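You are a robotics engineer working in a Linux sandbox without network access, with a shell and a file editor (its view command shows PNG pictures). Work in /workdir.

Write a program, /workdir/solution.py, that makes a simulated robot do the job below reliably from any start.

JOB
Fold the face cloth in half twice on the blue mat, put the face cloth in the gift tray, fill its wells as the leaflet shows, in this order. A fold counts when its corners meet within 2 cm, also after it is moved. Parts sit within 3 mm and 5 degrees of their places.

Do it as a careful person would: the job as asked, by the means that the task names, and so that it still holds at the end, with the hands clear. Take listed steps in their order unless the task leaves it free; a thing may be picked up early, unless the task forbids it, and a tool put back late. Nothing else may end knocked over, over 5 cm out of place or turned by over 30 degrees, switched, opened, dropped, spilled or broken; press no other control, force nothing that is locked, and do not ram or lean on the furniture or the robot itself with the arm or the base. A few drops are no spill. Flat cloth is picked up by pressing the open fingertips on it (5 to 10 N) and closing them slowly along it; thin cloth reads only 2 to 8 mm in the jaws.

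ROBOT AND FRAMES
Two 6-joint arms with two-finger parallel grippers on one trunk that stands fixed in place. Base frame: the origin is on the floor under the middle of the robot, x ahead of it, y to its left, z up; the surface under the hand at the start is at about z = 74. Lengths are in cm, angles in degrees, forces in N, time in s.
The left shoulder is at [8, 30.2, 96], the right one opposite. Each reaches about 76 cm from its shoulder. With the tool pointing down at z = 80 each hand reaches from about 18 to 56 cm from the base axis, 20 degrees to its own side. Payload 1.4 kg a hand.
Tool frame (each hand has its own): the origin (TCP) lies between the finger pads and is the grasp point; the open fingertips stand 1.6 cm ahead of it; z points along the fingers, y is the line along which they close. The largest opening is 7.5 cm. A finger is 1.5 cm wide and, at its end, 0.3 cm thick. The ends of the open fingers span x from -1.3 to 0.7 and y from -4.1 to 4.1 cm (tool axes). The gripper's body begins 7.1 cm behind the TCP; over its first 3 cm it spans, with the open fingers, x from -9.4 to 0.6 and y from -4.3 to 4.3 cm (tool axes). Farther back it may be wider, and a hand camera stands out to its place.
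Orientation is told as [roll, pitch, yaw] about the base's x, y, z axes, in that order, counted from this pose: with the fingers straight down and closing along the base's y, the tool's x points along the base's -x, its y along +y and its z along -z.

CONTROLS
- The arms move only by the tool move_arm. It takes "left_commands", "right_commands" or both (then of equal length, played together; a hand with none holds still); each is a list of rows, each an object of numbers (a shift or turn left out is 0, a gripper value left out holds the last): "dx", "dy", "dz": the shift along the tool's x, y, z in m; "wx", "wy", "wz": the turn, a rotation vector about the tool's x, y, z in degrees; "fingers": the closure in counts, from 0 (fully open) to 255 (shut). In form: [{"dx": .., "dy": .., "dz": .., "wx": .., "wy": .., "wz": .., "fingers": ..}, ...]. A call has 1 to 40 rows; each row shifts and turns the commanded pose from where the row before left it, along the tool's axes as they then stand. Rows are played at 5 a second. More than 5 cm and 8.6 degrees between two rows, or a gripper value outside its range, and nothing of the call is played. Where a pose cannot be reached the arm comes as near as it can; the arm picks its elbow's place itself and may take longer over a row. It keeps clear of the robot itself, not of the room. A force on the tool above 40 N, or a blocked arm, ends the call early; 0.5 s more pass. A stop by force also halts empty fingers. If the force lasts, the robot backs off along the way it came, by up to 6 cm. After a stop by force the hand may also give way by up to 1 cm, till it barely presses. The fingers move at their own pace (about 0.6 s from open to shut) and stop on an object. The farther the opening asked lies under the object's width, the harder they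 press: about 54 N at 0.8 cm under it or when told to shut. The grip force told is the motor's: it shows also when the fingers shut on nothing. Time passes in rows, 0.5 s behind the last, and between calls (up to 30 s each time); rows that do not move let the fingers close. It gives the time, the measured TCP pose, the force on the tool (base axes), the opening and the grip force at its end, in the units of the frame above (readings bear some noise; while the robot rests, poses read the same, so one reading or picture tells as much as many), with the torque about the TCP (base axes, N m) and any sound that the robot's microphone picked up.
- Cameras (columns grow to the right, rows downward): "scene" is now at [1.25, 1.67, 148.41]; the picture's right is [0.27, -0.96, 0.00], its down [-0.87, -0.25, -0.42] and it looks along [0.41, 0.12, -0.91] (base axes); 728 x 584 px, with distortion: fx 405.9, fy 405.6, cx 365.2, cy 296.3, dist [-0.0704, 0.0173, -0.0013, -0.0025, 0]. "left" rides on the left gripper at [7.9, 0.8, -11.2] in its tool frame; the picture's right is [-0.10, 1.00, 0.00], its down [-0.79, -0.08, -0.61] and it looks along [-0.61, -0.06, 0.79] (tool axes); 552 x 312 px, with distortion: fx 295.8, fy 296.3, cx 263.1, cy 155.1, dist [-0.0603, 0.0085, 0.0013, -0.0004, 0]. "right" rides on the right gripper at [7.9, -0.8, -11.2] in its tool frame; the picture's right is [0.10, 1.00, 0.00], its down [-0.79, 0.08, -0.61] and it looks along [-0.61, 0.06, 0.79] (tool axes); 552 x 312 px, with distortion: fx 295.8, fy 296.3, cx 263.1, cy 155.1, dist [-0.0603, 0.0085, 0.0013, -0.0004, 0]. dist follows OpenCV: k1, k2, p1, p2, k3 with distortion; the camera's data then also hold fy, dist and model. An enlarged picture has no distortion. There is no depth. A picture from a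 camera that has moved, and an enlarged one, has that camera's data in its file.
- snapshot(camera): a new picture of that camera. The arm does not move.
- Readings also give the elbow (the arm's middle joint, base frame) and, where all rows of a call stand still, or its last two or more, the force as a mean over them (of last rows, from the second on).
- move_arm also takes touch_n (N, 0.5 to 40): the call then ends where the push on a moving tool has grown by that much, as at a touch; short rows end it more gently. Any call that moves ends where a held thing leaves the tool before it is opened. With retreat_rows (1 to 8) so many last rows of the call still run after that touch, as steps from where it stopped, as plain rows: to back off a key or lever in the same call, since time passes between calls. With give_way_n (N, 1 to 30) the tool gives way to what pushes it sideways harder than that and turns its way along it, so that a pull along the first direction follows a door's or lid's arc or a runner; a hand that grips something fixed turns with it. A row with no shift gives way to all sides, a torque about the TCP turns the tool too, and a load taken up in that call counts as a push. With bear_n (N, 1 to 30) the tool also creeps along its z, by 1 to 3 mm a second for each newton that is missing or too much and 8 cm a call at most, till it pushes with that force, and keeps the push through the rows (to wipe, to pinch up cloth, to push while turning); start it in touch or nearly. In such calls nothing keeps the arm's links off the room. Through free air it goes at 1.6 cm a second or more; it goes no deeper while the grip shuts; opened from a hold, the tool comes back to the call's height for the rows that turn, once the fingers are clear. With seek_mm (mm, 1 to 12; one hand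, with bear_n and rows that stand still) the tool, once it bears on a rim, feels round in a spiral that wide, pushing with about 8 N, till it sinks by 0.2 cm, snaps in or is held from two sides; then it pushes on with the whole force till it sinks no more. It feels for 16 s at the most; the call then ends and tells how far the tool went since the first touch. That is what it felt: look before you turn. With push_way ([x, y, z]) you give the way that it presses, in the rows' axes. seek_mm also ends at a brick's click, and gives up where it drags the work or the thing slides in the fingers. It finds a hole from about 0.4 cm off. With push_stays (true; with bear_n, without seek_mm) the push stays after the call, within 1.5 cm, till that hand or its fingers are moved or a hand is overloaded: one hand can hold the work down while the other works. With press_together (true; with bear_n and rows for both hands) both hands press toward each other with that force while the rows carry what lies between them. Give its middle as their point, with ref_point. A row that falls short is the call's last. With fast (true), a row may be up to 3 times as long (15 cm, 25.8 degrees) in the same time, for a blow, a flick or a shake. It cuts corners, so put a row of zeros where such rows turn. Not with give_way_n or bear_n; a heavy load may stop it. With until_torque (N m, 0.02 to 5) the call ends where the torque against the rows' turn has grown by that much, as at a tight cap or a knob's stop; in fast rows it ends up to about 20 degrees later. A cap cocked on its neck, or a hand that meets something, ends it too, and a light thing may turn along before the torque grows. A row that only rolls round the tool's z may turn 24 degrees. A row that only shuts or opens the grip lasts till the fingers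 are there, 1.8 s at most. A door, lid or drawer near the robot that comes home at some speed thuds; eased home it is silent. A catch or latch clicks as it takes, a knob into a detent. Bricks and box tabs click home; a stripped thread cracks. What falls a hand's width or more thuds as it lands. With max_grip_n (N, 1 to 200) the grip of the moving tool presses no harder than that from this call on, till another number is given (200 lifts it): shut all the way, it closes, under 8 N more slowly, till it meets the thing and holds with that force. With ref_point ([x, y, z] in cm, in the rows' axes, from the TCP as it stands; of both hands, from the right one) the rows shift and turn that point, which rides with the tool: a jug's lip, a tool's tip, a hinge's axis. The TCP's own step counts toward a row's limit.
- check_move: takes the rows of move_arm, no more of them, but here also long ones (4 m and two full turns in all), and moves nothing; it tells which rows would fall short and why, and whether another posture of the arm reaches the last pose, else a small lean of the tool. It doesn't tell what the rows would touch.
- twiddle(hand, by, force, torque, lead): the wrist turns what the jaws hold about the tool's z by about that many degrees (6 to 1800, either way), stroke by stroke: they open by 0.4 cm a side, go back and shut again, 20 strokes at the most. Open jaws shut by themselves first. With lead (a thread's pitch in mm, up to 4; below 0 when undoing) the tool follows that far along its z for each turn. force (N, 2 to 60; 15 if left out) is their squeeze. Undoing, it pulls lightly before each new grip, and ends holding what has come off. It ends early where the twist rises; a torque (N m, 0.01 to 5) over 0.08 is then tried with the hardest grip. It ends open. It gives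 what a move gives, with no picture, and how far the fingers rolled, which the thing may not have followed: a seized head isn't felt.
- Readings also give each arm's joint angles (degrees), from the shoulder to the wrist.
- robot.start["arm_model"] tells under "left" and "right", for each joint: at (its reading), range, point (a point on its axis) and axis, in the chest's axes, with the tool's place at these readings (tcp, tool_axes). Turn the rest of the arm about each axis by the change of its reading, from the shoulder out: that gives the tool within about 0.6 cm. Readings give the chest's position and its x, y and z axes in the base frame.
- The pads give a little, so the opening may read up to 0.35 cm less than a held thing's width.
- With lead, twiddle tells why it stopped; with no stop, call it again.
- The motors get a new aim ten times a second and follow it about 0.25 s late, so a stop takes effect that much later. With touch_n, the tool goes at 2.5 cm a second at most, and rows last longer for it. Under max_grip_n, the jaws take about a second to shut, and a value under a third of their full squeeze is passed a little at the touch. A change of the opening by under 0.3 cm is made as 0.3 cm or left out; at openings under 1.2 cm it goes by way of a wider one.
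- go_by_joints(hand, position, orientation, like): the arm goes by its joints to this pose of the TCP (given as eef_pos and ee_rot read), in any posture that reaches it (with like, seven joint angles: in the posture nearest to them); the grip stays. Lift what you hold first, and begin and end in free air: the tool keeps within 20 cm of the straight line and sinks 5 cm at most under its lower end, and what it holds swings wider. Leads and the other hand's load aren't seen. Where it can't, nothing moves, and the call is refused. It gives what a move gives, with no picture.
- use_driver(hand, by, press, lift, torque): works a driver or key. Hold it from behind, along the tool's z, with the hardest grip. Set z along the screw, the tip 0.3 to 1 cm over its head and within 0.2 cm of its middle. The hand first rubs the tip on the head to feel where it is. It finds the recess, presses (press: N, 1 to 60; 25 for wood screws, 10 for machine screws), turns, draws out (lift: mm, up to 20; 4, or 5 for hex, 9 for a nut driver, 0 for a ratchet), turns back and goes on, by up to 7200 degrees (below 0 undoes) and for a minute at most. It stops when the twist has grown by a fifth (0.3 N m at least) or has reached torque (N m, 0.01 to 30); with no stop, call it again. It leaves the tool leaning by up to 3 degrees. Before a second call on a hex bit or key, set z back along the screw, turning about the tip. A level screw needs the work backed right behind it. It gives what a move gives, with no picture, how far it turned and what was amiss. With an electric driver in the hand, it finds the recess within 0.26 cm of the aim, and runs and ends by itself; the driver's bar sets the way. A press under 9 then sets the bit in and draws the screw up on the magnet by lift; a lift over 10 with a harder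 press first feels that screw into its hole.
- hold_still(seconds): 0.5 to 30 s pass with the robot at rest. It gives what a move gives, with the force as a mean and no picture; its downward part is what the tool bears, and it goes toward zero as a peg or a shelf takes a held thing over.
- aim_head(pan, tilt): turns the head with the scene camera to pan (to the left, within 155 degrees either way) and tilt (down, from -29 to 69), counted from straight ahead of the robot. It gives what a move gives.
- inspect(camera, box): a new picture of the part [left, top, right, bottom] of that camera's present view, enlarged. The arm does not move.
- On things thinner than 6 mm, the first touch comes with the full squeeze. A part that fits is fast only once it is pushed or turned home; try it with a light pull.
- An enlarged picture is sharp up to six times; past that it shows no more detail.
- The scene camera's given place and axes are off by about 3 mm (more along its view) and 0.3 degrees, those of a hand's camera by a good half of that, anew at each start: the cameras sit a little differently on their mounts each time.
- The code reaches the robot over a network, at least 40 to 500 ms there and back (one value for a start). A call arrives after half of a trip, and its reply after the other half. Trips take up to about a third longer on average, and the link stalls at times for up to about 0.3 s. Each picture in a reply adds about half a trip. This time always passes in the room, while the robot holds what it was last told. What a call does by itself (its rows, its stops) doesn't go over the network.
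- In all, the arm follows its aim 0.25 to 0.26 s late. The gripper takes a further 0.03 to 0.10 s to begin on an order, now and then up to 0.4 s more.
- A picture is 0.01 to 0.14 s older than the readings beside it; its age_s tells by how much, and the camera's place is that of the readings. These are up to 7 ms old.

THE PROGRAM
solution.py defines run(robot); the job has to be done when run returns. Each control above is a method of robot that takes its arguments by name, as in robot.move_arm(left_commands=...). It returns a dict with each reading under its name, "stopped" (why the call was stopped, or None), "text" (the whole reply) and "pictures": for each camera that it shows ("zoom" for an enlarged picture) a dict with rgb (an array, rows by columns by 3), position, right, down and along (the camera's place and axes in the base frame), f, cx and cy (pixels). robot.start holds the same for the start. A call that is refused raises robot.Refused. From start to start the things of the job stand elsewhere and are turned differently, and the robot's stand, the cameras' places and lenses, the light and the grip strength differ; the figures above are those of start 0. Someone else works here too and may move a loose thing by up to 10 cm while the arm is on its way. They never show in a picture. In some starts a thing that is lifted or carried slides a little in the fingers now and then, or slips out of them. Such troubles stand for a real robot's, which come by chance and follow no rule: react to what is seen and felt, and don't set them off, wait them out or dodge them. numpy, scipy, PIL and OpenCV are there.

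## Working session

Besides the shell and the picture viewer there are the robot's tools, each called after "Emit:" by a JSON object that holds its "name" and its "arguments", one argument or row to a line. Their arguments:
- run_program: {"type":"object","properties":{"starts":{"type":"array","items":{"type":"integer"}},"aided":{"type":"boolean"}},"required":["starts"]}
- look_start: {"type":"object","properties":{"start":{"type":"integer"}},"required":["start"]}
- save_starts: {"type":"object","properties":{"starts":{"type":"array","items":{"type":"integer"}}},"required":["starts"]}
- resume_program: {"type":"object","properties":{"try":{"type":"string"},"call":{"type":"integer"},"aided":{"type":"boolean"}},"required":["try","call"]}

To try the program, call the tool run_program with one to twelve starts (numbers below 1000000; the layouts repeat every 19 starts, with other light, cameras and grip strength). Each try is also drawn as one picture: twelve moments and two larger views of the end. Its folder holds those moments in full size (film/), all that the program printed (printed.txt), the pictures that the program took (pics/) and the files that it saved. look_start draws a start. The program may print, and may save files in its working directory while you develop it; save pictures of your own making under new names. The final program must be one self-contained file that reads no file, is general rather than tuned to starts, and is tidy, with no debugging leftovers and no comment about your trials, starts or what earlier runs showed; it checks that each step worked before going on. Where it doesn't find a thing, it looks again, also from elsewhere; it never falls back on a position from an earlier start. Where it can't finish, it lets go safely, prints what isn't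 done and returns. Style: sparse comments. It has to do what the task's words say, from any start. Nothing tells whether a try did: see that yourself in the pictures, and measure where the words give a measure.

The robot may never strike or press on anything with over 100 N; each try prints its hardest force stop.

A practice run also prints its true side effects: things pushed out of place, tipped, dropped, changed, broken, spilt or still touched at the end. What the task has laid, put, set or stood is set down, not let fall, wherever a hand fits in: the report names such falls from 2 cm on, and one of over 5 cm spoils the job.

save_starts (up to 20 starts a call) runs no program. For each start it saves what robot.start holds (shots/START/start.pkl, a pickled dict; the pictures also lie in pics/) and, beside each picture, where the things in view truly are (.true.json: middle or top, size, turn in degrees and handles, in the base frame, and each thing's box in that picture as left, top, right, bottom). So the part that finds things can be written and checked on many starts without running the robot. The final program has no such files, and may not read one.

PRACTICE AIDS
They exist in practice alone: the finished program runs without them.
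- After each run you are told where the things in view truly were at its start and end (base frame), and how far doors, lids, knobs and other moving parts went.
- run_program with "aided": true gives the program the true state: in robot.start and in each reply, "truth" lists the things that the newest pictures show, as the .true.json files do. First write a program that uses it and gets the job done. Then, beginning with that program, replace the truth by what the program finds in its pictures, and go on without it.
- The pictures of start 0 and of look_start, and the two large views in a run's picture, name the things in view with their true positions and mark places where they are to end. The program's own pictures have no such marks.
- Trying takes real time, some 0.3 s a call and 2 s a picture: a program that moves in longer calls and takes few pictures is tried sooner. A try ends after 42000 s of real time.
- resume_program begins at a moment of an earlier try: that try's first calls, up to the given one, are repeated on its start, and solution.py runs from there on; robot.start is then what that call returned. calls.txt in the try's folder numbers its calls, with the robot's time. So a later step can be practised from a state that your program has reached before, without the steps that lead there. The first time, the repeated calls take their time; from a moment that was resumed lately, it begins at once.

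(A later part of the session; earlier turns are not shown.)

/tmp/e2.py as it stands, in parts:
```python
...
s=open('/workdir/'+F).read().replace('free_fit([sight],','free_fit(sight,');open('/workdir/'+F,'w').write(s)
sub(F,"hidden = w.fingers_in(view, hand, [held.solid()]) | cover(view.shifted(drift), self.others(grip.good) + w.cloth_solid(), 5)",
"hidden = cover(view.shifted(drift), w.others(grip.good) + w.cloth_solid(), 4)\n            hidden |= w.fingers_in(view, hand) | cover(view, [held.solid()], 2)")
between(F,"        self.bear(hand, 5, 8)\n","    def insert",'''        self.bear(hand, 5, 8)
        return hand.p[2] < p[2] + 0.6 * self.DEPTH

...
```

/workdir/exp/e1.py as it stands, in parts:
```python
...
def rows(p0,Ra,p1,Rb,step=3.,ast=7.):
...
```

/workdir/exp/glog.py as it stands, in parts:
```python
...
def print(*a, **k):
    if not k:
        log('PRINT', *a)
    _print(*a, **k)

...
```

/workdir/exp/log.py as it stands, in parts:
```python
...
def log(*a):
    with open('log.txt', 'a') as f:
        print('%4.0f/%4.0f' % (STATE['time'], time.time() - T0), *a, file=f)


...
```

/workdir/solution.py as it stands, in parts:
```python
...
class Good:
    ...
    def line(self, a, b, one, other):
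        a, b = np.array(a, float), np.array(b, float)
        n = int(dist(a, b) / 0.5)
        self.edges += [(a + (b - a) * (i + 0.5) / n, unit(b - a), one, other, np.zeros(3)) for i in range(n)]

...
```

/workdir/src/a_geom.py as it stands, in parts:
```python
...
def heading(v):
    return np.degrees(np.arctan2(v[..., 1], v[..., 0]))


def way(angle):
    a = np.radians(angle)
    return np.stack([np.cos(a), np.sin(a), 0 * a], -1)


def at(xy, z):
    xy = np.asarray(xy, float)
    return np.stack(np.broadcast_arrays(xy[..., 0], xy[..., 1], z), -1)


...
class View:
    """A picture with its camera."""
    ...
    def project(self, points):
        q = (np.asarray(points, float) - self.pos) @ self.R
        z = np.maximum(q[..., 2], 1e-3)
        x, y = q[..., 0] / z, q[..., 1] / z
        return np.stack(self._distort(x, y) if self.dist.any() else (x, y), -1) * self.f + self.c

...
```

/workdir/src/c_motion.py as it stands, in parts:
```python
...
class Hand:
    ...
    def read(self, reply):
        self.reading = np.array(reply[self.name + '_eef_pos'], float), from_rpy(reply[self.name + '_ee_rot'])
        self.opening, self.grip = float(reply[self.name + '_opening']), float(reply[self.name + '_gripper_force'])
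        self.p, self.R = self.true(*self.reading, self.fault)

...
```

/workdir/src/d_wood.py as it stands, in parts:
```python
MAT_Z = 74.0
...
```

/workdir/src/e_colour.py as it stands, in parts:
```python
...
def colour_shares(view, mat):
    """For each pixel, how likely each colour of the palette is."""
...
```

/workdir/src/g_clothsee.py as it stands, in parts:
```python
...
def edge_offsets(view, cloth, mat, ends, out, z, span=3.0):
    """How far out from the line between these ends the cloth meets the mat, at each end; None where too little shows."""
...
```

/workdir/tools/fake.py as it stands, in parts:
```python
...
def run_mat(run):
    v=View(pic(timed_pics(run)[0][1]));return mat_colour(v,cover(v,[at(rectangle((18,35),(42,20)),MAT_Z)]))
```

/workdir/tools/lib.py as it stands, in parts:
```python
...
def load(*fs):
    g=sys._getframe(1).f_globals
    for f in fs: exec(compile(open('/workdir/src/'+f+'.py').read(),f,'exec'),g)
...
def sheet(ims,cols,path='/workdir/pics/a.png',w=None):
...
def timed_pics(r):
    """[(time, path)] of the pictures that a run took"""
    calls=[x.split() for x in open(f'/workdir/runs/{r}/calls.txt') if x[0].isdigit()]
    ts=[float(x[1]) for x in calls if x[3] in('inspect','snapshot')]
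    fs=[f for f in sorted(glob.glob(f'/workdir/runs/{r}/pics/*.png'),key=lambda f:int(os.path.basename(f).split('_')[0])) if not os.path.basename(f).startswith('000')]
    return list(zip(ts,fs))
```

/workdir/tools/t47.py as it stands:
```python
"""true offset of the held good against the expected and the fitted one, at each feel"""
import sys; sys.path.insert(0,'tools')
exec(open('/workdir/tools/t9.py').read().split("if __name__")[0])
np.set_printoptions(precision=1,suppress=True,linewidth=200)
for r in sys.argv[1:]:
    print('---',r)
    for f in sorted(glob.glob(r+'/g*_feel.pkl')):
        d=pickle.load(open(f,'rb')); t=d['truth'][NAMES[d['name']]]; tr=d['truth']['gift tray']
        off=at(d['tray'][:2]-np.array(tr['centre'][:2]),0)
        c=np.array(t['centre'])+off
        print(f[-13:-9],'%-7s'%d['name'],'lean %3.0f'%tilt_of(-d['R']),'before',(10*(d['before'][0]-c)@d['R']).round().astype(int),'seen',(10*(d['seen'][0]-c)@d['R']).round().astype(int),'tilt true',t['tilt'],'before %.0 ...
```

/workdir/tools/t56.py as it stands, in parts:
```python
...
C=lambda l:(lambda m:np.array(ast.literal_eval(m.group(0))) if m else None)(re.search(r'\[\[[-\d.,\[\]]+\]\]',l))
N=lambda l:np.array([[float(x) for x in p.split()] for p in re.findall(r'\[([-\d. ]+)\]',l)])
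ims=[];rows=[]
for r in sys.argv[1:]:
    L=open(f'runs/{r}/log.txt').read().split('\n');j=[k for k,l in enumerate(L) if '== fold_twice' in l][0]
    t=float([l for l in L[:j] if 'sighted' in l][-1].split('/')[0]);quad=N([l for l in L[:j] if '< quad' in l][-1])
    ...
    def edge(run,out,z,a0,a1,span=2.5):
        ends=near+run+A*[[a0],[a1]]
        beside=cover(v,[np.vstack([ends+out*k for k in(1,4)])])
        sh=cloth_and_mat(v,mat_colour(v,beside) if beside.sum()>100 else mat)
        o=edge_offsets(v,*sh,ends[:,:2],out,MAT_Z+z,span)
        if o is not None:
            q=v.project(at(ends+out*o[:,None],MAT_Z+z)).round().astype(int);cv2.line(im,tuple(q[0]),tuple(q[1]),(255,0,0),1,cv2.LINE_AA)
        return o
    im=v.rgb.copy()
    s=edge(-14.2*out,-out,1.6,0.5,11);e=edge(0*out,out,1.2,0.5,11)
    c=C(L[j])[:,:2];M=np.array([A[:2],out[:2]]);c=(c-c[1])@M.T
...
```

View /workdir/pics/a.png

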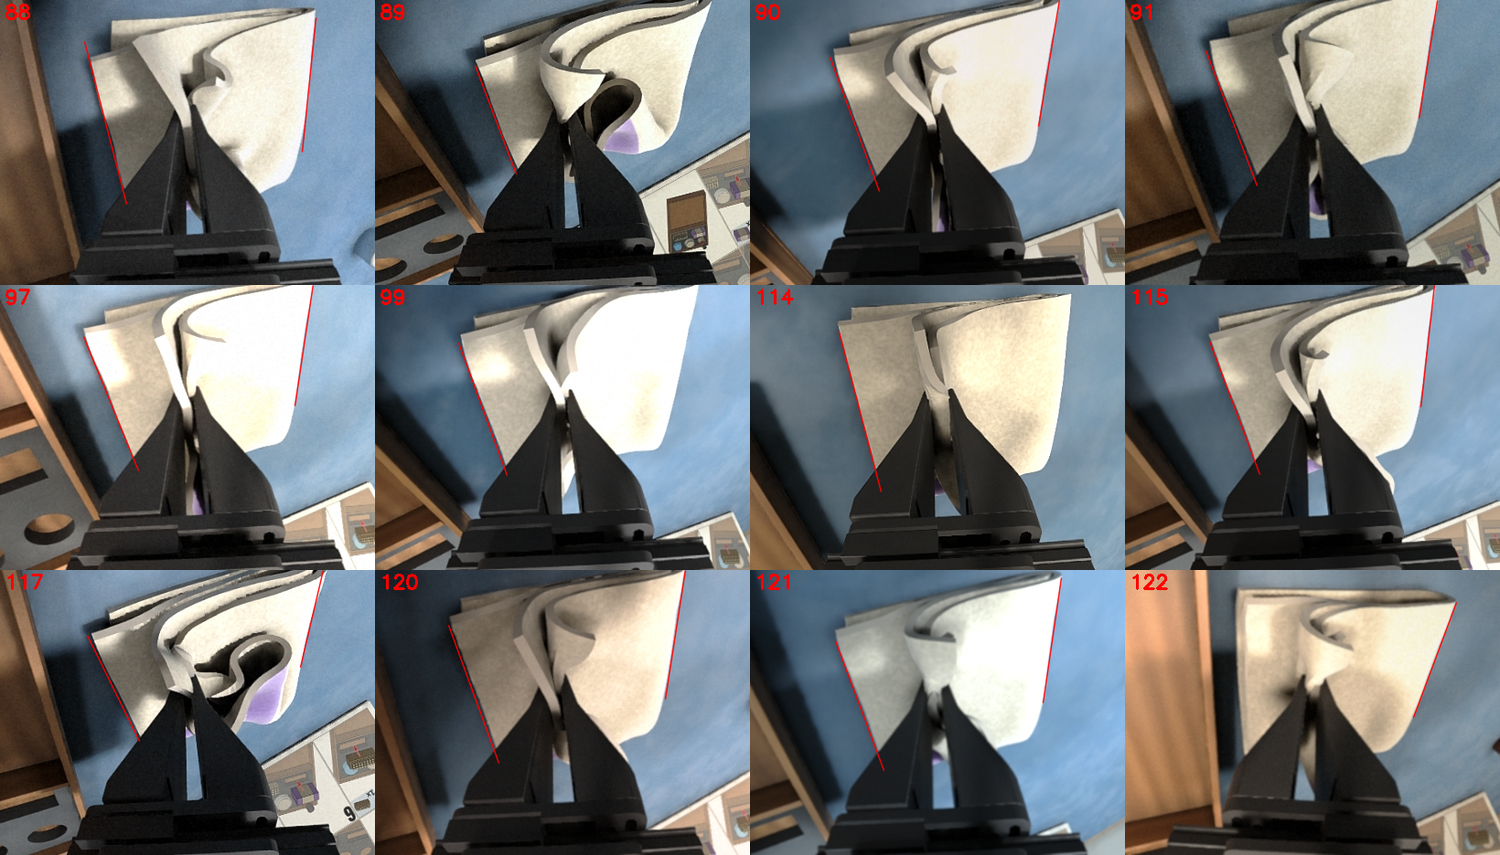

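```bash
cd /workdir && sed -i 's/s=edge(-14.2\*out,-out,1.6,0.5,11)/s=edge(-15.2*out,-out,1.6,0.5,11,3)/; s/for k in(1,4)/for k in(2,4.5)/' tools/t56.py && python3 tools/t56.py $(ls runs | grep -E '^0(29|30)_.*[0-9]$') && python3 - <<'EOF'
import numpy as np
np.set_printoptions(precision=2,suppress=True)
r=np.load('/tmp/rows.npy');s,e,c2,c3,c0=r[:,0:2],r[:,2:4],r[:,4:6],r[:,6:8],r[:,8:10]
for name,y in (('c3-c2 o',c3[:,1]-c2[:,1]),('c0 o',c0[:,1]),('c0 a',c0[:,0]),('c3 a',c3[:,0])):
  for X,n in ((np.c_[s[:,0]],'near'),(np.c_[s[:,0]+e[:,0]],'len near'),(np.c_[s[:,0],s[:,1]],'near far'),(np.c_[s[:,1]-s[:,0]],'skew'),(np.c_[s[:,1]+e[:,1]-s[:,0]-e[:,0]],'len skew')):
    X=np.c_[X,np.ones(len(X))];b=np.linalg.lstsq(X,y,rcond=None)[0];print(name,n,b,'res %.2f of %.2f'%((X@b-y).std(),y.std()))
EOF
```

```text
88 spine [0.4 0.2] end [ 0.1 -0.4] | c2 [1.8 1.6] c3-c2 [-1.9 -0.8] c0 [ 1.4 -1.4] hand [ 4.8 -4.3  3.5]
89 spine [0.4 0.9] end [-0.6 -0.1] | c2 [0.4 0.7] c3-c2 [-0.3  0.7] c0 [ 2.2 -0.8] hand [ 3.7 -4.   3.8]
90 spine [ 0.  -0.6] end [-0.3  0. ] | c2 [0.4 1.1] c3-c2 [-0.5  0.2] c0 [0.9 0.2] hand [ 4.2 -4.3  4. ]
91 spine [ 0.  -0.5] end [-0.  0.] | c2 [0.3 1.2] c3-c2 [-1.  -0.3] c0 [-0.1 -0. ] hand [ 4.5 -4.1  4.2]
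97 spine [-0.2 -0.7] end [-0.1 -0.1] | c2 [0.3 1.4] c3-c2 [-1.  -0.2] c0 [0.3 0.2] hand [ 4.4 -4.1  4. ]
99 spine [1.1 0.3] end [-0.1 -0.1] | c2 [0.1 0.9] c3-c2 [-0.9 -1.5] c0 [-0.3 -1.6] hand [ 4.2 -4.2  4.1]
114 spine [1.1 0.6] end [-0.3 -0.4] | c2 [0.5 1. ] c3-c2 [-0.8 -1.1] c0 [ 0.4 -1.9] hand [ 4.8 -4.5  3.4]
115 spine [-0.1 -0.3] end [-0.3 -0. ] | c2 [0.2 0.8] c3-c2 [0.1 0.2] c0 [ 1.1 -0.5] hand [ 4.3 -4.1  4. ]
117 spine [0.1 0.2] end [-0.5 -0.1] | c2 [0.3 1.2] c3-c2 [0.8 1.1] c0 [2.1 0.5] hand [ 4.  -4.   3.9]
120 spine [-0.1 -0.3] end [0.1 0.3] | c2 [0.2 0.9] c3-c2 [-0.5 -0.1] c0 [ 0.3 -0.3] hand [ 4.2 -4.2  3.8]
121 spine [-0.2 -0.3] end [-0.2  0. ] | c2 [0.  0.8] c3-c2 [-0.2  0.1] c0 [ 0.1 -0.5] hand [ 3.7 -4.2  3.6]
122 spine [-0.1  0.4] end [-0.3 -0.4] | c2 [ 0.  -0.1] c3-c2 [0.1 1.5] c0 [ 0.4 -0.2] hand [ 4.4 -3.7  3.7]
c3-c2 o near [-1.18  0.23] res 0.63 of 0.83
c3-c2 o len near [-1.5  -0.01] res 0.43 of 0.83
c3-c2 o near far [-2.14  1.38  0.46] res 0.35 of 0.83
c3-c2 o skew [1.67 0.37] res 0.47 of 0.83
c3-c2 o len skew [1.32 0.16] res 0.44 of 0.83
c0 o near [-1.37 -0.22] res 0.42 of 0.75
c0 o len near [-1.35 -0.5 ] res 0.40 of 0.75
c0 o near far [-1.28 -0.12 -0.24] res 0.41 of 0.75
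c0 o skew [ 0.42 -0.42] res 0.73 of 0.75
c0 o len skew [ 0.54 -0.44] res 0.69 of 0.75
c0 a near [-0.14  0.77] res 0.78 of 0.78
c0 a len near [-0.56  0.74] res 0.74 of 0.78
c0 a near far [-0.99  1.22  0.98] res 0.63 of 0.78
c0 a skew [1.13 1.  ] res 0.63 of 0.78
c0 a len skew [0.92 0.87] res 0.61 of 0.78
c3 a near [-0.29 -0.08] res 0.48 of 0.50
c3 a len near [-0.54 -0.13] res 0.43 of 0.50
c3 a near far [-0.81  0.74  0.05] res 0.39 of 0.50
c3 a skew [0.77 0.04] res 0.39 of 0.50
c3 a len skew [ 0.64 -0.05] res 0.37 of 0.50
```

```bash
cd /workdir && cat tools/t55.py; python3 tools/t55.py data/r028_* data/r029_* data/r030_*; grep -n "def tipped" -A8 src/b_kin.py; grep -n "def grip_axes" -A8 src/b_kin.py
```

```text
"""the transfer, stage by stage"""
exec(open('/workdir/tools/t52.py').read().split('for run in')[0])
f=lambda v:'('+' '.join('%.1f'%x for x in v).replace('0.','.')+')'
P=lambda l:{k:np.array([float(a),float(b)]) for k,a,b in re.findall(r'(\d-\d)\((\S+) (\S+)\)',l)}
for run in sys.argv[1:]:
    L=open(f'{run}/log.txt').read().split('\n')
    try: i=[k for k,l in enumerate(L) if '== fold_twice' in l or 'BEFORE' in l][-1];j=[k for k,l in enumerate(L) if '== to_tray' in l][0]
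    except IndexError: continue
    k=max(k for k in range(i) if '< laid_corners' in L[k]);seen=N(L[k]);true=C(L[k-2])[[1,0],:2];off=np.r_[(seen-true).mean(0),0]
    k=max(k for k in range(i,j) if 'max_grip' in L[k]);q=N([l for l in L[i:k] if '< quad' in l][-1]);e=q[0]-q[3];e/=np.linalg.norm(e);M=np.array([[-e[1],e[0],0],[*e,0],[0,0,1]])
    c=C(L[k-3])[[1,2,3,0]];T=lambda p:(p-np.r_[c[0,:2],74])@M.T;S=lambda l:T(H(l)-off-[0,0,1.6])
    a,b=P(L[i]),P(L[j]);F=lambda l:re.search(r'Fz(-?\d+)',l)[1];k2=min(m for m in range(k,j) if re.search(r' o6\.\d\d',L[m]))
    pin=T(C(L[k])[[1,2,3,0]])-S(L[k])
    print(run[7:],L[k].split('[')[0][-1],'land',f(S(L[k-1])),'F'+F(L[k-1]),'o'+re.search(r' o([\d.]+) ',L[k])[1],'z',f(pin[:,2]),'| rel z%.1f F%s F%s'%(H(L[k2])[2]-76.1,F(L[k2-1]),F(L[k2])),
      'c0z %.1f'%(c[3,2]-74),'was',f([a['2-1'][0],a['3-2'][0],-a['3-0'][0]]),'da',f([(b['2-1']-a['2-1'])[0],(b['3-2']-a['3-2'])[0],(a['3-0']-b['3-0'])[0]]),'sum %.1f'%(a['1-0']-b['1-0'])[0],'do %.1f'%(b['1-0']-a['1-0'])[1],'z1 %.1f'%(C(L[j])[1,2]-74.5))
29_88 l land (1.9 -2.7 .6) F8 o1.08 z (-.3 2.9 1.6 4.1) | rel z1.4 F8 F4 c0z 3.8 was (1.8 -1.9 1.5) da (-1.3 .9 -.8) sum -1.2 do 1.6 z1 0.3
29_89 r land (1.8 -2.8 1.0) F11 o1.11 z (-.3 1.3 2.5 2.3) | rel z1.4 F16 F4 c0z 2.5 was (.4 -.3 2.2) da (-.1 -.8 .6) sum -0.2 do 0.2 z1 0.3
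29_90 r land (1.5 -2.7 .9) F12 o1.14 z (.7 1.3 1.9 4.3) | rel z1.4 F7 F1 c0z 3.0 was (.4 -.5 1.0) da (-1.8 -.3 .2) sum -1.9 do 0.0 z1 1.3
29_91 l land (.8 -2.7 .5) F10 o1.17 z (.2 1.3 1.7 5.1) | rel z1.2 F2 F2 c0z 2.7 was (.4 -1.0 .5) da (-.4 -.3 -.3) sum -1.0 do -0.8 z1 0.3
29_97 l land (1.5 -2.6 .4) F4 o1.05 z (1.1 1.7 2.5 5.0) | rel z1.5 F6 F2 c0z 3.0 was (.4 -1.0 .9) da (-.8 -.6 -.6) sum -2.0 do 0.1 z1 0.3
29_99 r land (1.3 -2.9 .9) F11 o1.30 z (.3 2.1 2.2 3.3) | rel z1.4 F5 F1 c0z 2.5 was (.1 -.9 .5) da (-.1 -.3 -.1) sum -0.6 do -0.7 z1 0.3
30_115 r land (2.1 -3.0 1.0) F11 o1.39 z (-.0 .1 1.5 4.4) | rel z1.4 F10 F3 c0z 2.7 was (.2 .1 .6) da (.2 .0 -.5) sum -0.3 do -0.5 z1 0.3
30_117 r land (1.9 -1.9 .6) F10 o1.42 z (.6 1.7 3.5 2.8) | rel z1.2 F6 F0 c0z 2.3 was (.4 .8 .7) da (-.4 -.5 -.1) sum -1.0 do -0.8 z1 0.5
30_120 r land (2.1 -3.1 .9) F10 o1.28 z (.6 1.3 1.8 4.1) | rel z1.3 F10 F3 c0z 2.6 was (.2 -.5 .4) da (.3 -.5 -.2) sum -0.5 do 0.0 z1 0.3
30_121 r land (1.9 -3.3 .6) F11 o1.15 z (-.3 1.0 2.2 3.8) | rel z1.3 F6 F-1 c0z 2.6 was (-.1 -.2 .2) da (.4 -.8 .0) sum -0.4 do -0.6 z1 0.3
30_122 r land (2.5 -3.2 1.0) F12 o1.16 z (-.7 .6 2.1 3.5) | rel z1.4 F8 F3 c0z 2.8 was (.0 .2 -.1) da (.3 -.1 -.1) sum 0.1 do -0.2 z1 0.3
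84:def tipped(yaw, lean, toward, tip):
85-    """As grip_axes, with the fingers swung by tip toward that heading."""
86-    return turn(way(toward - 90), tip) @ grip_axes(yaw, lean)
79:def grip_axes(yaw, lean=0.0, tip=0.0):
80-    """Fingers down, turned by yaw; lean swings them along the pads, tip across them."""
81-    return turn(UP, yaw) @ turn([0, -1, 0], lean) @ turn([1, 0, 0], tip) @ DOWN_POSE
82-
83-
84-def tipped(yaw, lean, toward, tip):
85-    """As grip_axes, with the fingers swung by tip toward that heading."""
86-    return turn(way(toward - 90), tip) @ grip_axes(yaw, lean)
```

```bash
cd /workdir && cat exp/glog.py; ls data/r026_* data/r029_* | grep -c feel.pkl;  ls data/r026_* data/r029_* | grep -c seat.pkl; ls tools/ | tr '\n' ' '; python3 tools/t47.py data/r029_* | grep -v '^---' | head -80
```

```text
NAMES = dict(tin='balm tin', fizzer='bath fizzer', bottle='bath oil bottle', brush='nail brush', soap='lilac soap')
TRUE_WELL = {k: v.mean(0) for k, v in Tray.WELLS.items()}


def true_good(name):
    t, tr = STATE['truth'].get(NAMES[name]), STATE['truth'].get('gift tray')
    if not t:
        return ''
    c = np.array(t['centre'], float)
    loc = (c - tr['centre']) @ turn(UP, tr['yaw'] + 90)
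    off = loc[:2] - TRUE_WELL[name]
    return '%s t%s y%s' % (c, t['tilt'], t['yaw']) + (' WELL%s' % (10 * off).round().astype(int)) * int(abs(off).max() < 3) + ' (old)' * (t['time'] < STATE['time'] - 1)


def note_good(self, what, hand, view, seen, before):
    if what == 'seat':
        seat = seated(seen.good, self.worker.tray)
        log('    seat', seen.good.name, 'in %.2f free %.2f d%s t%.0f' % (seen.score, before.score, (10 * (before.p - seat.p)).round().astype(int), tilt_of(before.R)), true_good(seen.good.name))
        hand = self.worker.left
    else:
        log('   ', what, 'd%s r%s s%.2f' % ((10 * (seen.p - before.p) @ (hand.R if what == 'feel' else np.eye(3))).round().astype(int),
            (to_rotvec(seen.R @ before.R.T) @ hand.R).round().astype(int), seen.score), true_good(seen.good.name))
    im, g = view.rgb.copy(), seen.good
    eye = (view.pos - seen.p) @ seen.R
    a, b = (((eye - g.points) * n).sum(-1) > 0 for n in (g.one, g.other))
    for q in view.project(g.points[np.where(g.smooth, a ^ b, a | b)] @ seen.R.T + seen.p):
        cv2.circle(im, tuple(np.round(q * 8).astype(int)), 8, (255, 0, 0), -1, cv2.LINE_AA, 3)
    STATE['n'] = STATE.get('n', 0) + 1
    if what != 'well':
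        cv2.imwrite('g%03d_%s_%s.png' % (STATE['n'], what, g.name), im[..., ::-1])
        pickle.dump(dict(view=view.__dict__, p=hand.p, R=hand.R, o=hand.opening, mat=self.worker.mat, name=g.name, before=(before.p, before.R),
                         seen=(seen.p, seen.R), truth=STATE['truth'], tray=self.worker.tray.pose), open('g%03d_%s.pkl' % (STATE['n'], what), 'wb'))


Packer.note = note_good
_plan = Planner.plan


def plan(self, found):
    STATE['good'] = found.good.name
    out = _plan(self, found)
    log('PLAN', found.good.name, found.p, 'tilt %.0f s%.2f' % (tilt_of(found.R), found.score), true_good(found.good.name), '->', out[0].name, 'yaw %.0f lean %d w%.1f fit %.1f' % (out[1].yaw, out[1].lean, out[1].width, self.best[1]), out[2])
    return out


Planner.plan = plan
_print = print


def print(*a, **k):
    if not k:
        log('PRINT', *a)
    _print(*a, **k)

_cloth = cloth
cloth = lambda: true_good(STATE['good']) if STATE.get('good') else _cloth()
_pc = place_camera


def place_camera(*a):
    out = _pc(*a)
    log('    tray', out and 'x%s sd%s' % (out[0], (10 * np.sqrt(np.diag(out[1]))).round(1)))
    return out
147
92
build.sh cl.py dry.py ed.py f2.py f3.py fake.py full.sh g.py keep.sh lib.py mk.sh plan.py res.sh sh.py t1.py t10.py t11.py t12.py t13.py t14.py t15.py t16.py t17.py t18.py t19.py t2.py t20.py t21.py t22.py t23.py t24.py t25.py t26.py t27.py t28.py t29.py t3.py t30.py t31.py t32.py t33.py t34.py t35.py t36.py t37.py t38.py t4.py t40.py t41.py t42.py t43.py t44.py t45.py t46.py t47.py t48.py t49.py t5.py t50.py t51.py t52.py t53.py t54.py t55.py t56.py t6.py t7.py t8.py t9.py zp.py g003 tin     lean  30 before [0 0 1] seen [-2  0  1] tilt true 1 before 0 seen 1
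g005 tin     lean  30 before [-2 -1  0] seen [-2 -1  1] tilt true 1 before 0 seen 0
g012 fizzer  lean  30 before [-2 -1  5] seen [-3 -1  3] tilt true 2 before 0 seen 1
g014 fizzer  lean  31 before [-5  0  1] seen [-3  0  1] tilt true 1 before 0 seen 1
g019 bottle  lean  20 before [-1  2  4] seen [-1  2  1] tilt true 1 before 0 seen 0
g021 bottle  lean  20 before [-2  2  1] seen [-1  2  2] tilt true 1 before 0 seen 1
g026 brush   lean  20 before [-3  1  1] seen [-4  1  0] tilt true 1 before 0 seen 0
g028 brush   lean  20 before [-3 -2  0] seen [-3 -1 -2] tilt true 1 before 0 seen 0
g033 soap    lean  30 before [ 0 -1  0] seen [0 0 0] tilt true 1 before 1 seen 0
g035 soap    lean  29 before [0 0 0] seen [0 0 0] tilt true 0 before 1 seen 1
g003 tin     lean  10 before [ 3  1 -1] seen [0 0 3] tilt true 1 before 0 seen 0
g006 tin     lean  10 before [-3  2  6] seen [-3  2  4] tilt true 1 before 1 seen 1
g008 tin     lean  11 before [-2  2  4] seen [-2  3  4] tilt true 1 before 1 seen 1
g013 fizzer  lean  10 before [2 2 1] seen [1 2 2] tilt true 1 before 0 seen 1
g016 fizzer  lean  10 before [-3  0  2] seen [-2 -1  1] tilt true 1 before 0 seen 1
g018 fizzer  lean  10 before [-1  0  1] seen [-2  0  1] tilt true 1 before 1 seen 1
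g023 bottle  lean  54 before [4 1 3] seen [2 1 3] tilt true 2 before 1 seen 1
g026 bottle  lean  10 before [-4  2  4] seen [-3  2  0] tilt true 0 before 0 seen 0
g028 bottle  lean  10 before [-2  1  1] seen [-2  1  1] tilt true 1 before 0 seen 1
g033 brush   lean  10 before [2 2 1] seen [0 0 4] tilt true 1 before 0 seen 0
g036 brush   lean  10 before [-4  0  6] seen [-1  0 -1] tilt true 0 before 0 seen 0
g038 brush   lean  10 before [-1  1 -1] seen [-1  0  0] tilt true 1 before 0 seen 0
g003 tin     lean  10 before [ 2  1 -1] seen [ 1 -1  0] tilt true 2 before 0 seen 0
g006 tin     lean  10 before [-5  1  6] seen [-2  1  3] tilt true 1 before 0 seen 0
g008 tin     lean  10 before [-2 -1  4] seen [-2 -1  4] tilt true 1 before 1 seen 1
g013 fizzer  lean  10 before [0 1 1] seen [-1  1  2] tilt true 1 before 1 seen 0
g018 fizzer  lean  29 before [-1  0  2] seen [-1  1  1] tilt true 2 before 1 seen 0
g020 fizzer  lean  30 before [0 1 2] seen [-1  2  3] tilt true 1 before 1 seen 2
g025 bottle  lean  30 before [ 2  1 -1] seen [-1  1  0] tilt true 1 before 0 seen 1
g027 bottle  lean  30 before [-2  0  0] seen [-2  0  0] tilt true 1 before 1 seen 1
g032 brush   lean  10 before [-1  0  1] seen [0 0 2] tilt true 1 before 0 seen 1
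g035 brush   lean   9 before [-2  0  6] seen [-2  1  7] tilt true 1 before 1 seen 2
g037 brush   lean  11 before [-1  2  8] seen [-1  2  7] tilt true 2 before 1 seen 1
g003 tin     lean  20 before [-2  0  4] seen [-2  1  5] tilt true 1 before 0 seen 0
g005 tin     lean  19 before [-2  1  6] seen [-3  1  5] tilt true 2 before 1 seen 0
g010 fizzer  lean  30 before [-3  1  5] seen [-1  0  3] tilt true 1 before 0 seen 0
g012 fizzer  lean  30 before [-1 -2  2] seen [-1 -2  1] tilt true 1 before 1 seen 1
g017 bottle  lean  20 before [1 0 2] seen [1 0 2] tilt true 1 before 0 seen 0
g019 bottle  lean  19 before [0 1 2] seen [0 1 2] tilt true 1 before 1 seen 1
g024 brush   lean  20 before [1 1 5] seen [-1  2  0] tilt true 1 before 0 seen 1
g026 brush   lean  20 before [-4  3 -2] seen [-2  2  0] tilt true 2 before 0 seen 0
g031 soap    lean  10 before [-1  2  0] seen [1 1 0] tilt true 0 before 0 seen 1
g033 soap    lean  10 before [0 0 1] seen [0 0 1] tilt true 0 before 0 seen 0
g003 tin     lean  10 before [ 1 -1  0] seen [-3  0  3] tilt true 1 before 0 seen 0
g005 tin     lean  10 before [-4 -3  3] seen [-4 -3  4] tilt true 1 before 0 seen 0
g010 fizzer  lean  20 before [-3 -1  1] seen [-2  0  0] tilt true 1 before 0 seen 1
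g012 fizzer  lean  19 before [-2 -3  0] seen [-3 -2  1] tilt true 2 before 0 seen 1
g017 bottle  lean   9 before [-2 -2  0] seen [-2 -1  1] tilt true 1 before 1 seen 1
g019 bottle  lean  11 before [-1 -2  1] seen [-1 -2  2] tilt true 1 before 0 seen 0
g024 brush   lean  10 before [-1  0 -1] seen [-4  0  7] tilt true 1 before 1 seen 1
g026 brush   lean  10 before [-3 -1  7] seen [-3 -1  7] tilt true 1 before 0 seen 0
g031 soap    lean  29 before [0 0 1] seen [-2  0  1] tilt true 1 before 1 seen 1
g033 soap    lean  30 before [-2  1  0] seen [-2  0  1] tilt true 1 before 0 seen 1
g042 brush   lean  10 before [-1  1  1] seen [-3  1  5] tilt true 2 before 0 seen 1
g044 brush   lean  10 before [-3  1  7] seen [-3  1  7] tilt true 2 before 0 seen 0
g003 tin     lean  40 before [ 0 -2 -2] seen [-1 -1 -1] tilt true 2 before 0 seen 0
g005 tin     lean  39 before [-1 -2 -2] seen [-1 -1  0] tilt true 2 before 1 seen 1
g011 fizzer  lean  10 before [5 2 1] seen [7 3 3] tilt true 1 before 0 seen 0
g014 fizzer  lean  10 before [-1  0  2] seen [-3  0  1] tilt true 1 before 0 seen 1
g016 fizzer  lean  10 before [-3  0  1] seen [-3  0  2] tilt true 1 before 1 seen 1
g021 bottle  lean  30 before [-1  0  1] seen [-1  0  2] tilt true 2 before 0 seen 0
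g023 bottle  lean  29 before [-1  1  2] seen [0 1 2] tilt true 1 before 1 seen 1
g028 brush   lean  10 before [5 0 0] seen [4 0 1] tilt true 1 before 1 seen 0
g031 brush   lean  10 before [-4  0  4] seen [-1  0 -3] tilt true 1 before 0 seen 1
g033 brush   lean  10 before [-1  0 -3] seen [-2  1  0] tilt true 1 before 1 seen 0
g038 soap    lean  30 before [ -4  -1 -12] seen [ 0 -1 -6] tilt true 8 before 0 seen 1
g040 soap    lean  30 before [ 0  0 -7] seen [ 1  0 -9] tilt true 8 before 1 seen 1
g042 soap    lean  29 before [ 1  0 -8] seen [0 0 1] tilt true 9 before 0 seen 3
g045 soap    lean  10 before [-2 -2  1] seen [-2  0  0] tilt true 1 before 1 seen 0
g047 soap    lean  10 before [-3  0  1] seen [-2  0  0] tilt true 0 before 1 seen 1
```

```bash
cd /workdir && cat tools/ed.py && ls -la src/ && cp -r src old/src_030 && cat tools/dry.py
```

```text
def sub(f,a,b):
    f='/workdir/'+f;s=open(f).read(); assert s.count(a)==1,(f,a[:60],s.count(a)); open(f,'w').write(s.replace(a,b))
def between(f,a,b,new):
    """replace from a up to (not including) b; b None = end"""
    f='/workdir/'+f;s=open(f).read(); assert s.count(a)==1,(f,a,s.count(a)); i=s.index(a);j=s.index(b,i+1) if b else len(s); open(f,'w').write(s[:i]+new+s[j:])
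total 144
drwxr-xr-x  2 agent agent  4096 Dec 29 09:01 .
drwxr-xr-x 12 agent agent  4096 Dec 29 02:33 ..
-rw-r--r--  1 agent agent  4190 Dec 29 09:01 a_geom.py
-rw-r--r--  1 agent agent  4550 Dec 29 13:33 b_kin.py
-rw-r--r--  1 agent agent  8197 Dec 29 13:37 c_motion.py
-rw-r--r--  1 agent agent 11029 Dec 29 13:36 d_wood.py
-rw-r--r--  1 agent agent  2378 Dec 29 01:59 e_colour.py
-rw-r--r--  1 agent agent 14584 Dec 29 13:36 f_goods.py
-rw-r--r--  1 agent agent  6160 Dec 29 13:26 g_clothsee.py
-rw-r--r--  1 agent agent  4061 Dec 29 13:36 h_room.py
-rw-r--r--  1 agent agent 12567 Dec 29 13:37 i_worker.py
-rw-r--r--  1 agent agent 24137 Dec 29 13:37 j_cloth.py
-rw-r--r--  1 agent agent 16416 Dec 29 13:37 k_pack.py
-rw-r--r--  1 agent agent   707 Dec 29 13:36 z_run.py
"""dry run of solution.py's experiment functions on the fake robot: dry.py 'code using w, f'"""
import sys,os; sys.path.insert(0,'/workdir/tools')
exec(open('/workdir/tools/fake.py').read())
w=worker(int(sys.argv[2]) if len(sys.argv)>2 else 0)
os.makedirs('/tmp/dry',exist_ok=True); os.chdir('/tmp/dry'); open('log.txt','w')
_mv=Robot.move_arm
def mv(s,**k):
    o=_mv(s,**k); o.update(left_force=[0,0,0],right_force=[0,0,0],text='',time=0); return o
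Robot.move_arm=mv
load('z_run'); src=open('/workdir/solution.py').read()
exec(src[src.index('import pickle, time, traceback'):])
remember(dict(truth=w.d['truth'])); f=Folder(w)
exec(sys.argv[1]); _print(open('log.txt').read()[-1500:])
```

```bash
cd /workdir && for r in data/r029_* data/r030_*; do echo -n "$r: "; grep -E "< corner_leads|== fold_once" $r/log.txt | sed -E 's/.*< corner_leads//; s/.*t7[0-9]\.[0-9]//' | tr '\n' ' '; echo; done; for r in runs/028*; do echo -n "$r: "; grep -E "< corner_leads|== fold_once" $r/log.txt | sed -E 's/.*< corner_leads//; s/.*t7[0-9]\.[0-9]//' | tr '\n' ' '; echo; done
```

```text
data/r029_88:  [ 0.2 -0.3]  [ 0.2 -0.3]  1 2-1(1.9 -1.5) 3-0(-0.9 -1.4) max 2.5 
data/r029_89:  [ 1.3 -1.4]  [ 1.2 -1.4]  1 2-1(0.8 -1.3) 3-0(-1.8 -1.6) max 2.4 
data/r029_90:  [ 1.5 -1. ]  [ 1.2 -0.9]  1 2-1(0.5 -1.1) 3-0(-1.0 -1.4) max 1.7 
data/r029_91:  [ 0.8 -0.1]  [ 0.8 -0.5]  1 2-1(0.7 -1.3) 3-0(-0.7 -1.4) max 1.6 
data/r029_97:  [ 1.3 -0.6]  [ 1.1 -0.6]  1 2-1(0.7 -1.6) 3-0(-0.7 -1.2) max 1.7 
data/r029_99:  [ 1.5 -0.6]  [ 1.  -0.3]  1 2-1(0.5 -1.0) 3-0(-1.2 -1.5) max 1.9 
data/r030_114:  [ 1.2 -0.6]  [ 1.1 -0.6]  1 2-1(0.9 -0.9) 3-0(-0.9 -1.0) max 1.3 
data/r030_115:  [ 1.4 -2.6]  [ 1.1 -2.3]  1 2-1(0.8 -0.7) 3-0(-0.9 -1.3) max 1.6 
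data/r030_117:  [ 0.5 -1.6]  [ 0.5 -1.5]  1 2-1(0.7 -1.3) 3-0(-1.3 -1.2) max 1.8 
data/r030_120:  [1.  0.1]  [ 0.8 -0.4]  1 2-1(0.6 -0.8) 3-0(-0.7 -0.8) max 1.1 
data/r030_121:  [ 0.6 -0.6]  1 2-1(0.5 -0.6) 3-0(-0.7 -0.7) max 1.0 
data/r030_122:  [ 2.2 -0.7]  [0.4 0.6]  1 2-1(0.7 0.1) 3-0(-0.5 -0.8) max 0.9 
runs/028_start69:  [ 1.2 -0.9]  [ 1.1 -0.9]  1 2-1(1.3 -1.2) 3-0(-0.8 -1.0) max 1.8 
runs/028_start70:  [ 0.6 -1.3]  [ 0.6 -1.3]  1 2-1(0.6 -1.1) 3-0(-1.5 -1.3) max 2.0 
runs/028_start71:  [ 1.4 -1.1]  [ 0.7 -1. ]  1 2-1(1.1 -0.9) 3-0(-0.6 -1.0) max 1.4 
runs/028_start72: 
runs/028_start73:  [ 0.4 -0.4]  [ 0.3 -0.5]  1 2-1(0.2 -0.6) 3-0(-0.8 -0.5) max 0.9 
runs/028_start74:  [2. 0.]  [ 0.3 -0.5]  1 2-1(0.5 -1.0) 3-0(-0.9 -1.1) max 1.4 
runs/028_start75:  [ 0.9 -0.6]  [ 0.8 -0.7]  1 2-1(-0.0 -0.6) 3-0(-1.1 -0.8) max 1.4 
runs/028_start76:  [ 1.3 -1. ]  [ 0.9 -0.9]  1 2-1(0.8 -1.3) 3-0(-1.2 -1.1) max 1.6 
runs/028_start77:  [ 1.1 -0.8]  [ 0.5 -0.9]  1 2-1(0.0 -0.8) 3-0(-0.9 -0.7) max 1.1 
runs/028_start78:  [ 1.  -0.9]  [ 0.8 -0.9]  1 2-1(0.6 -1.1) 3-0(-1.0 -1.1) max 1.4 
runs/028_start79:  [ 1.2 -1.5]  [ 1.1 -1.5]  1 2-1(0.3 -1.3) 3-0(-1.3 -1.0) max 1.6 
runs/028_start80:  [0.9 0.7]  [ 0.4 -0.5]  1 2-1(-1.5 -1.1) 3-0(-0.3 -1.4) max 1.8 
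```

```bash
cd /workdir && cat > tools/t57.py <<'EOF'
"""the zooms on which the leads were measured"""
exec(open('/workdir/tools/fake.py').read())
import re,ast
N=lambda l:np.array([[float(x) for x in p.split()] for p in re.findall(r'\[([-\d. ]+)\]',l)])
ims=[]
for r in sys.argv[1:]:
    L=open(f'runs/{r}/log.txt').read().split('\n');j=[k for k,l in enumerate(L) if '< corner_leads' in l][-1];t=float(L[j].split('/')[0])
    corners=N([l for l in L[:j] if '< laid_corners' in l][-1]);f=min((x for x in timed_pics(r) if 'zoom' in x[1]),key=lambda x:abs(x[0]-t))[1]
    v=View(pic(f));out=way(heading(corners[1]-corners[0])-90);sh=colour_shares(v,run_mat(r));ends=corners+out[:2]*10.7
    o=edge_offsets(v,sh['cream']+sh['white'],sh['purple'],ends,out,MAT_Z+2);im=v.rgb.copy()
    q=v.project(at(ends+out[:2]*o[:,None],MAT_Z+2)).round().astype(int);cv2.line(im,tuple(q[0]),tuple(q[1]),(255,0,0),1,cv2.LINE_AA)
    cv2.putText(im,r[9:]+str(o),(5,25),0,.8,(255,0,0),2);ims.append(im)
sheet(ims,3,w=520)
EOF
python3 tools/t57.py 030_start115 029_start88 030_start117 029_start89 030_start122 029_start99
```

```text
(no output)
```

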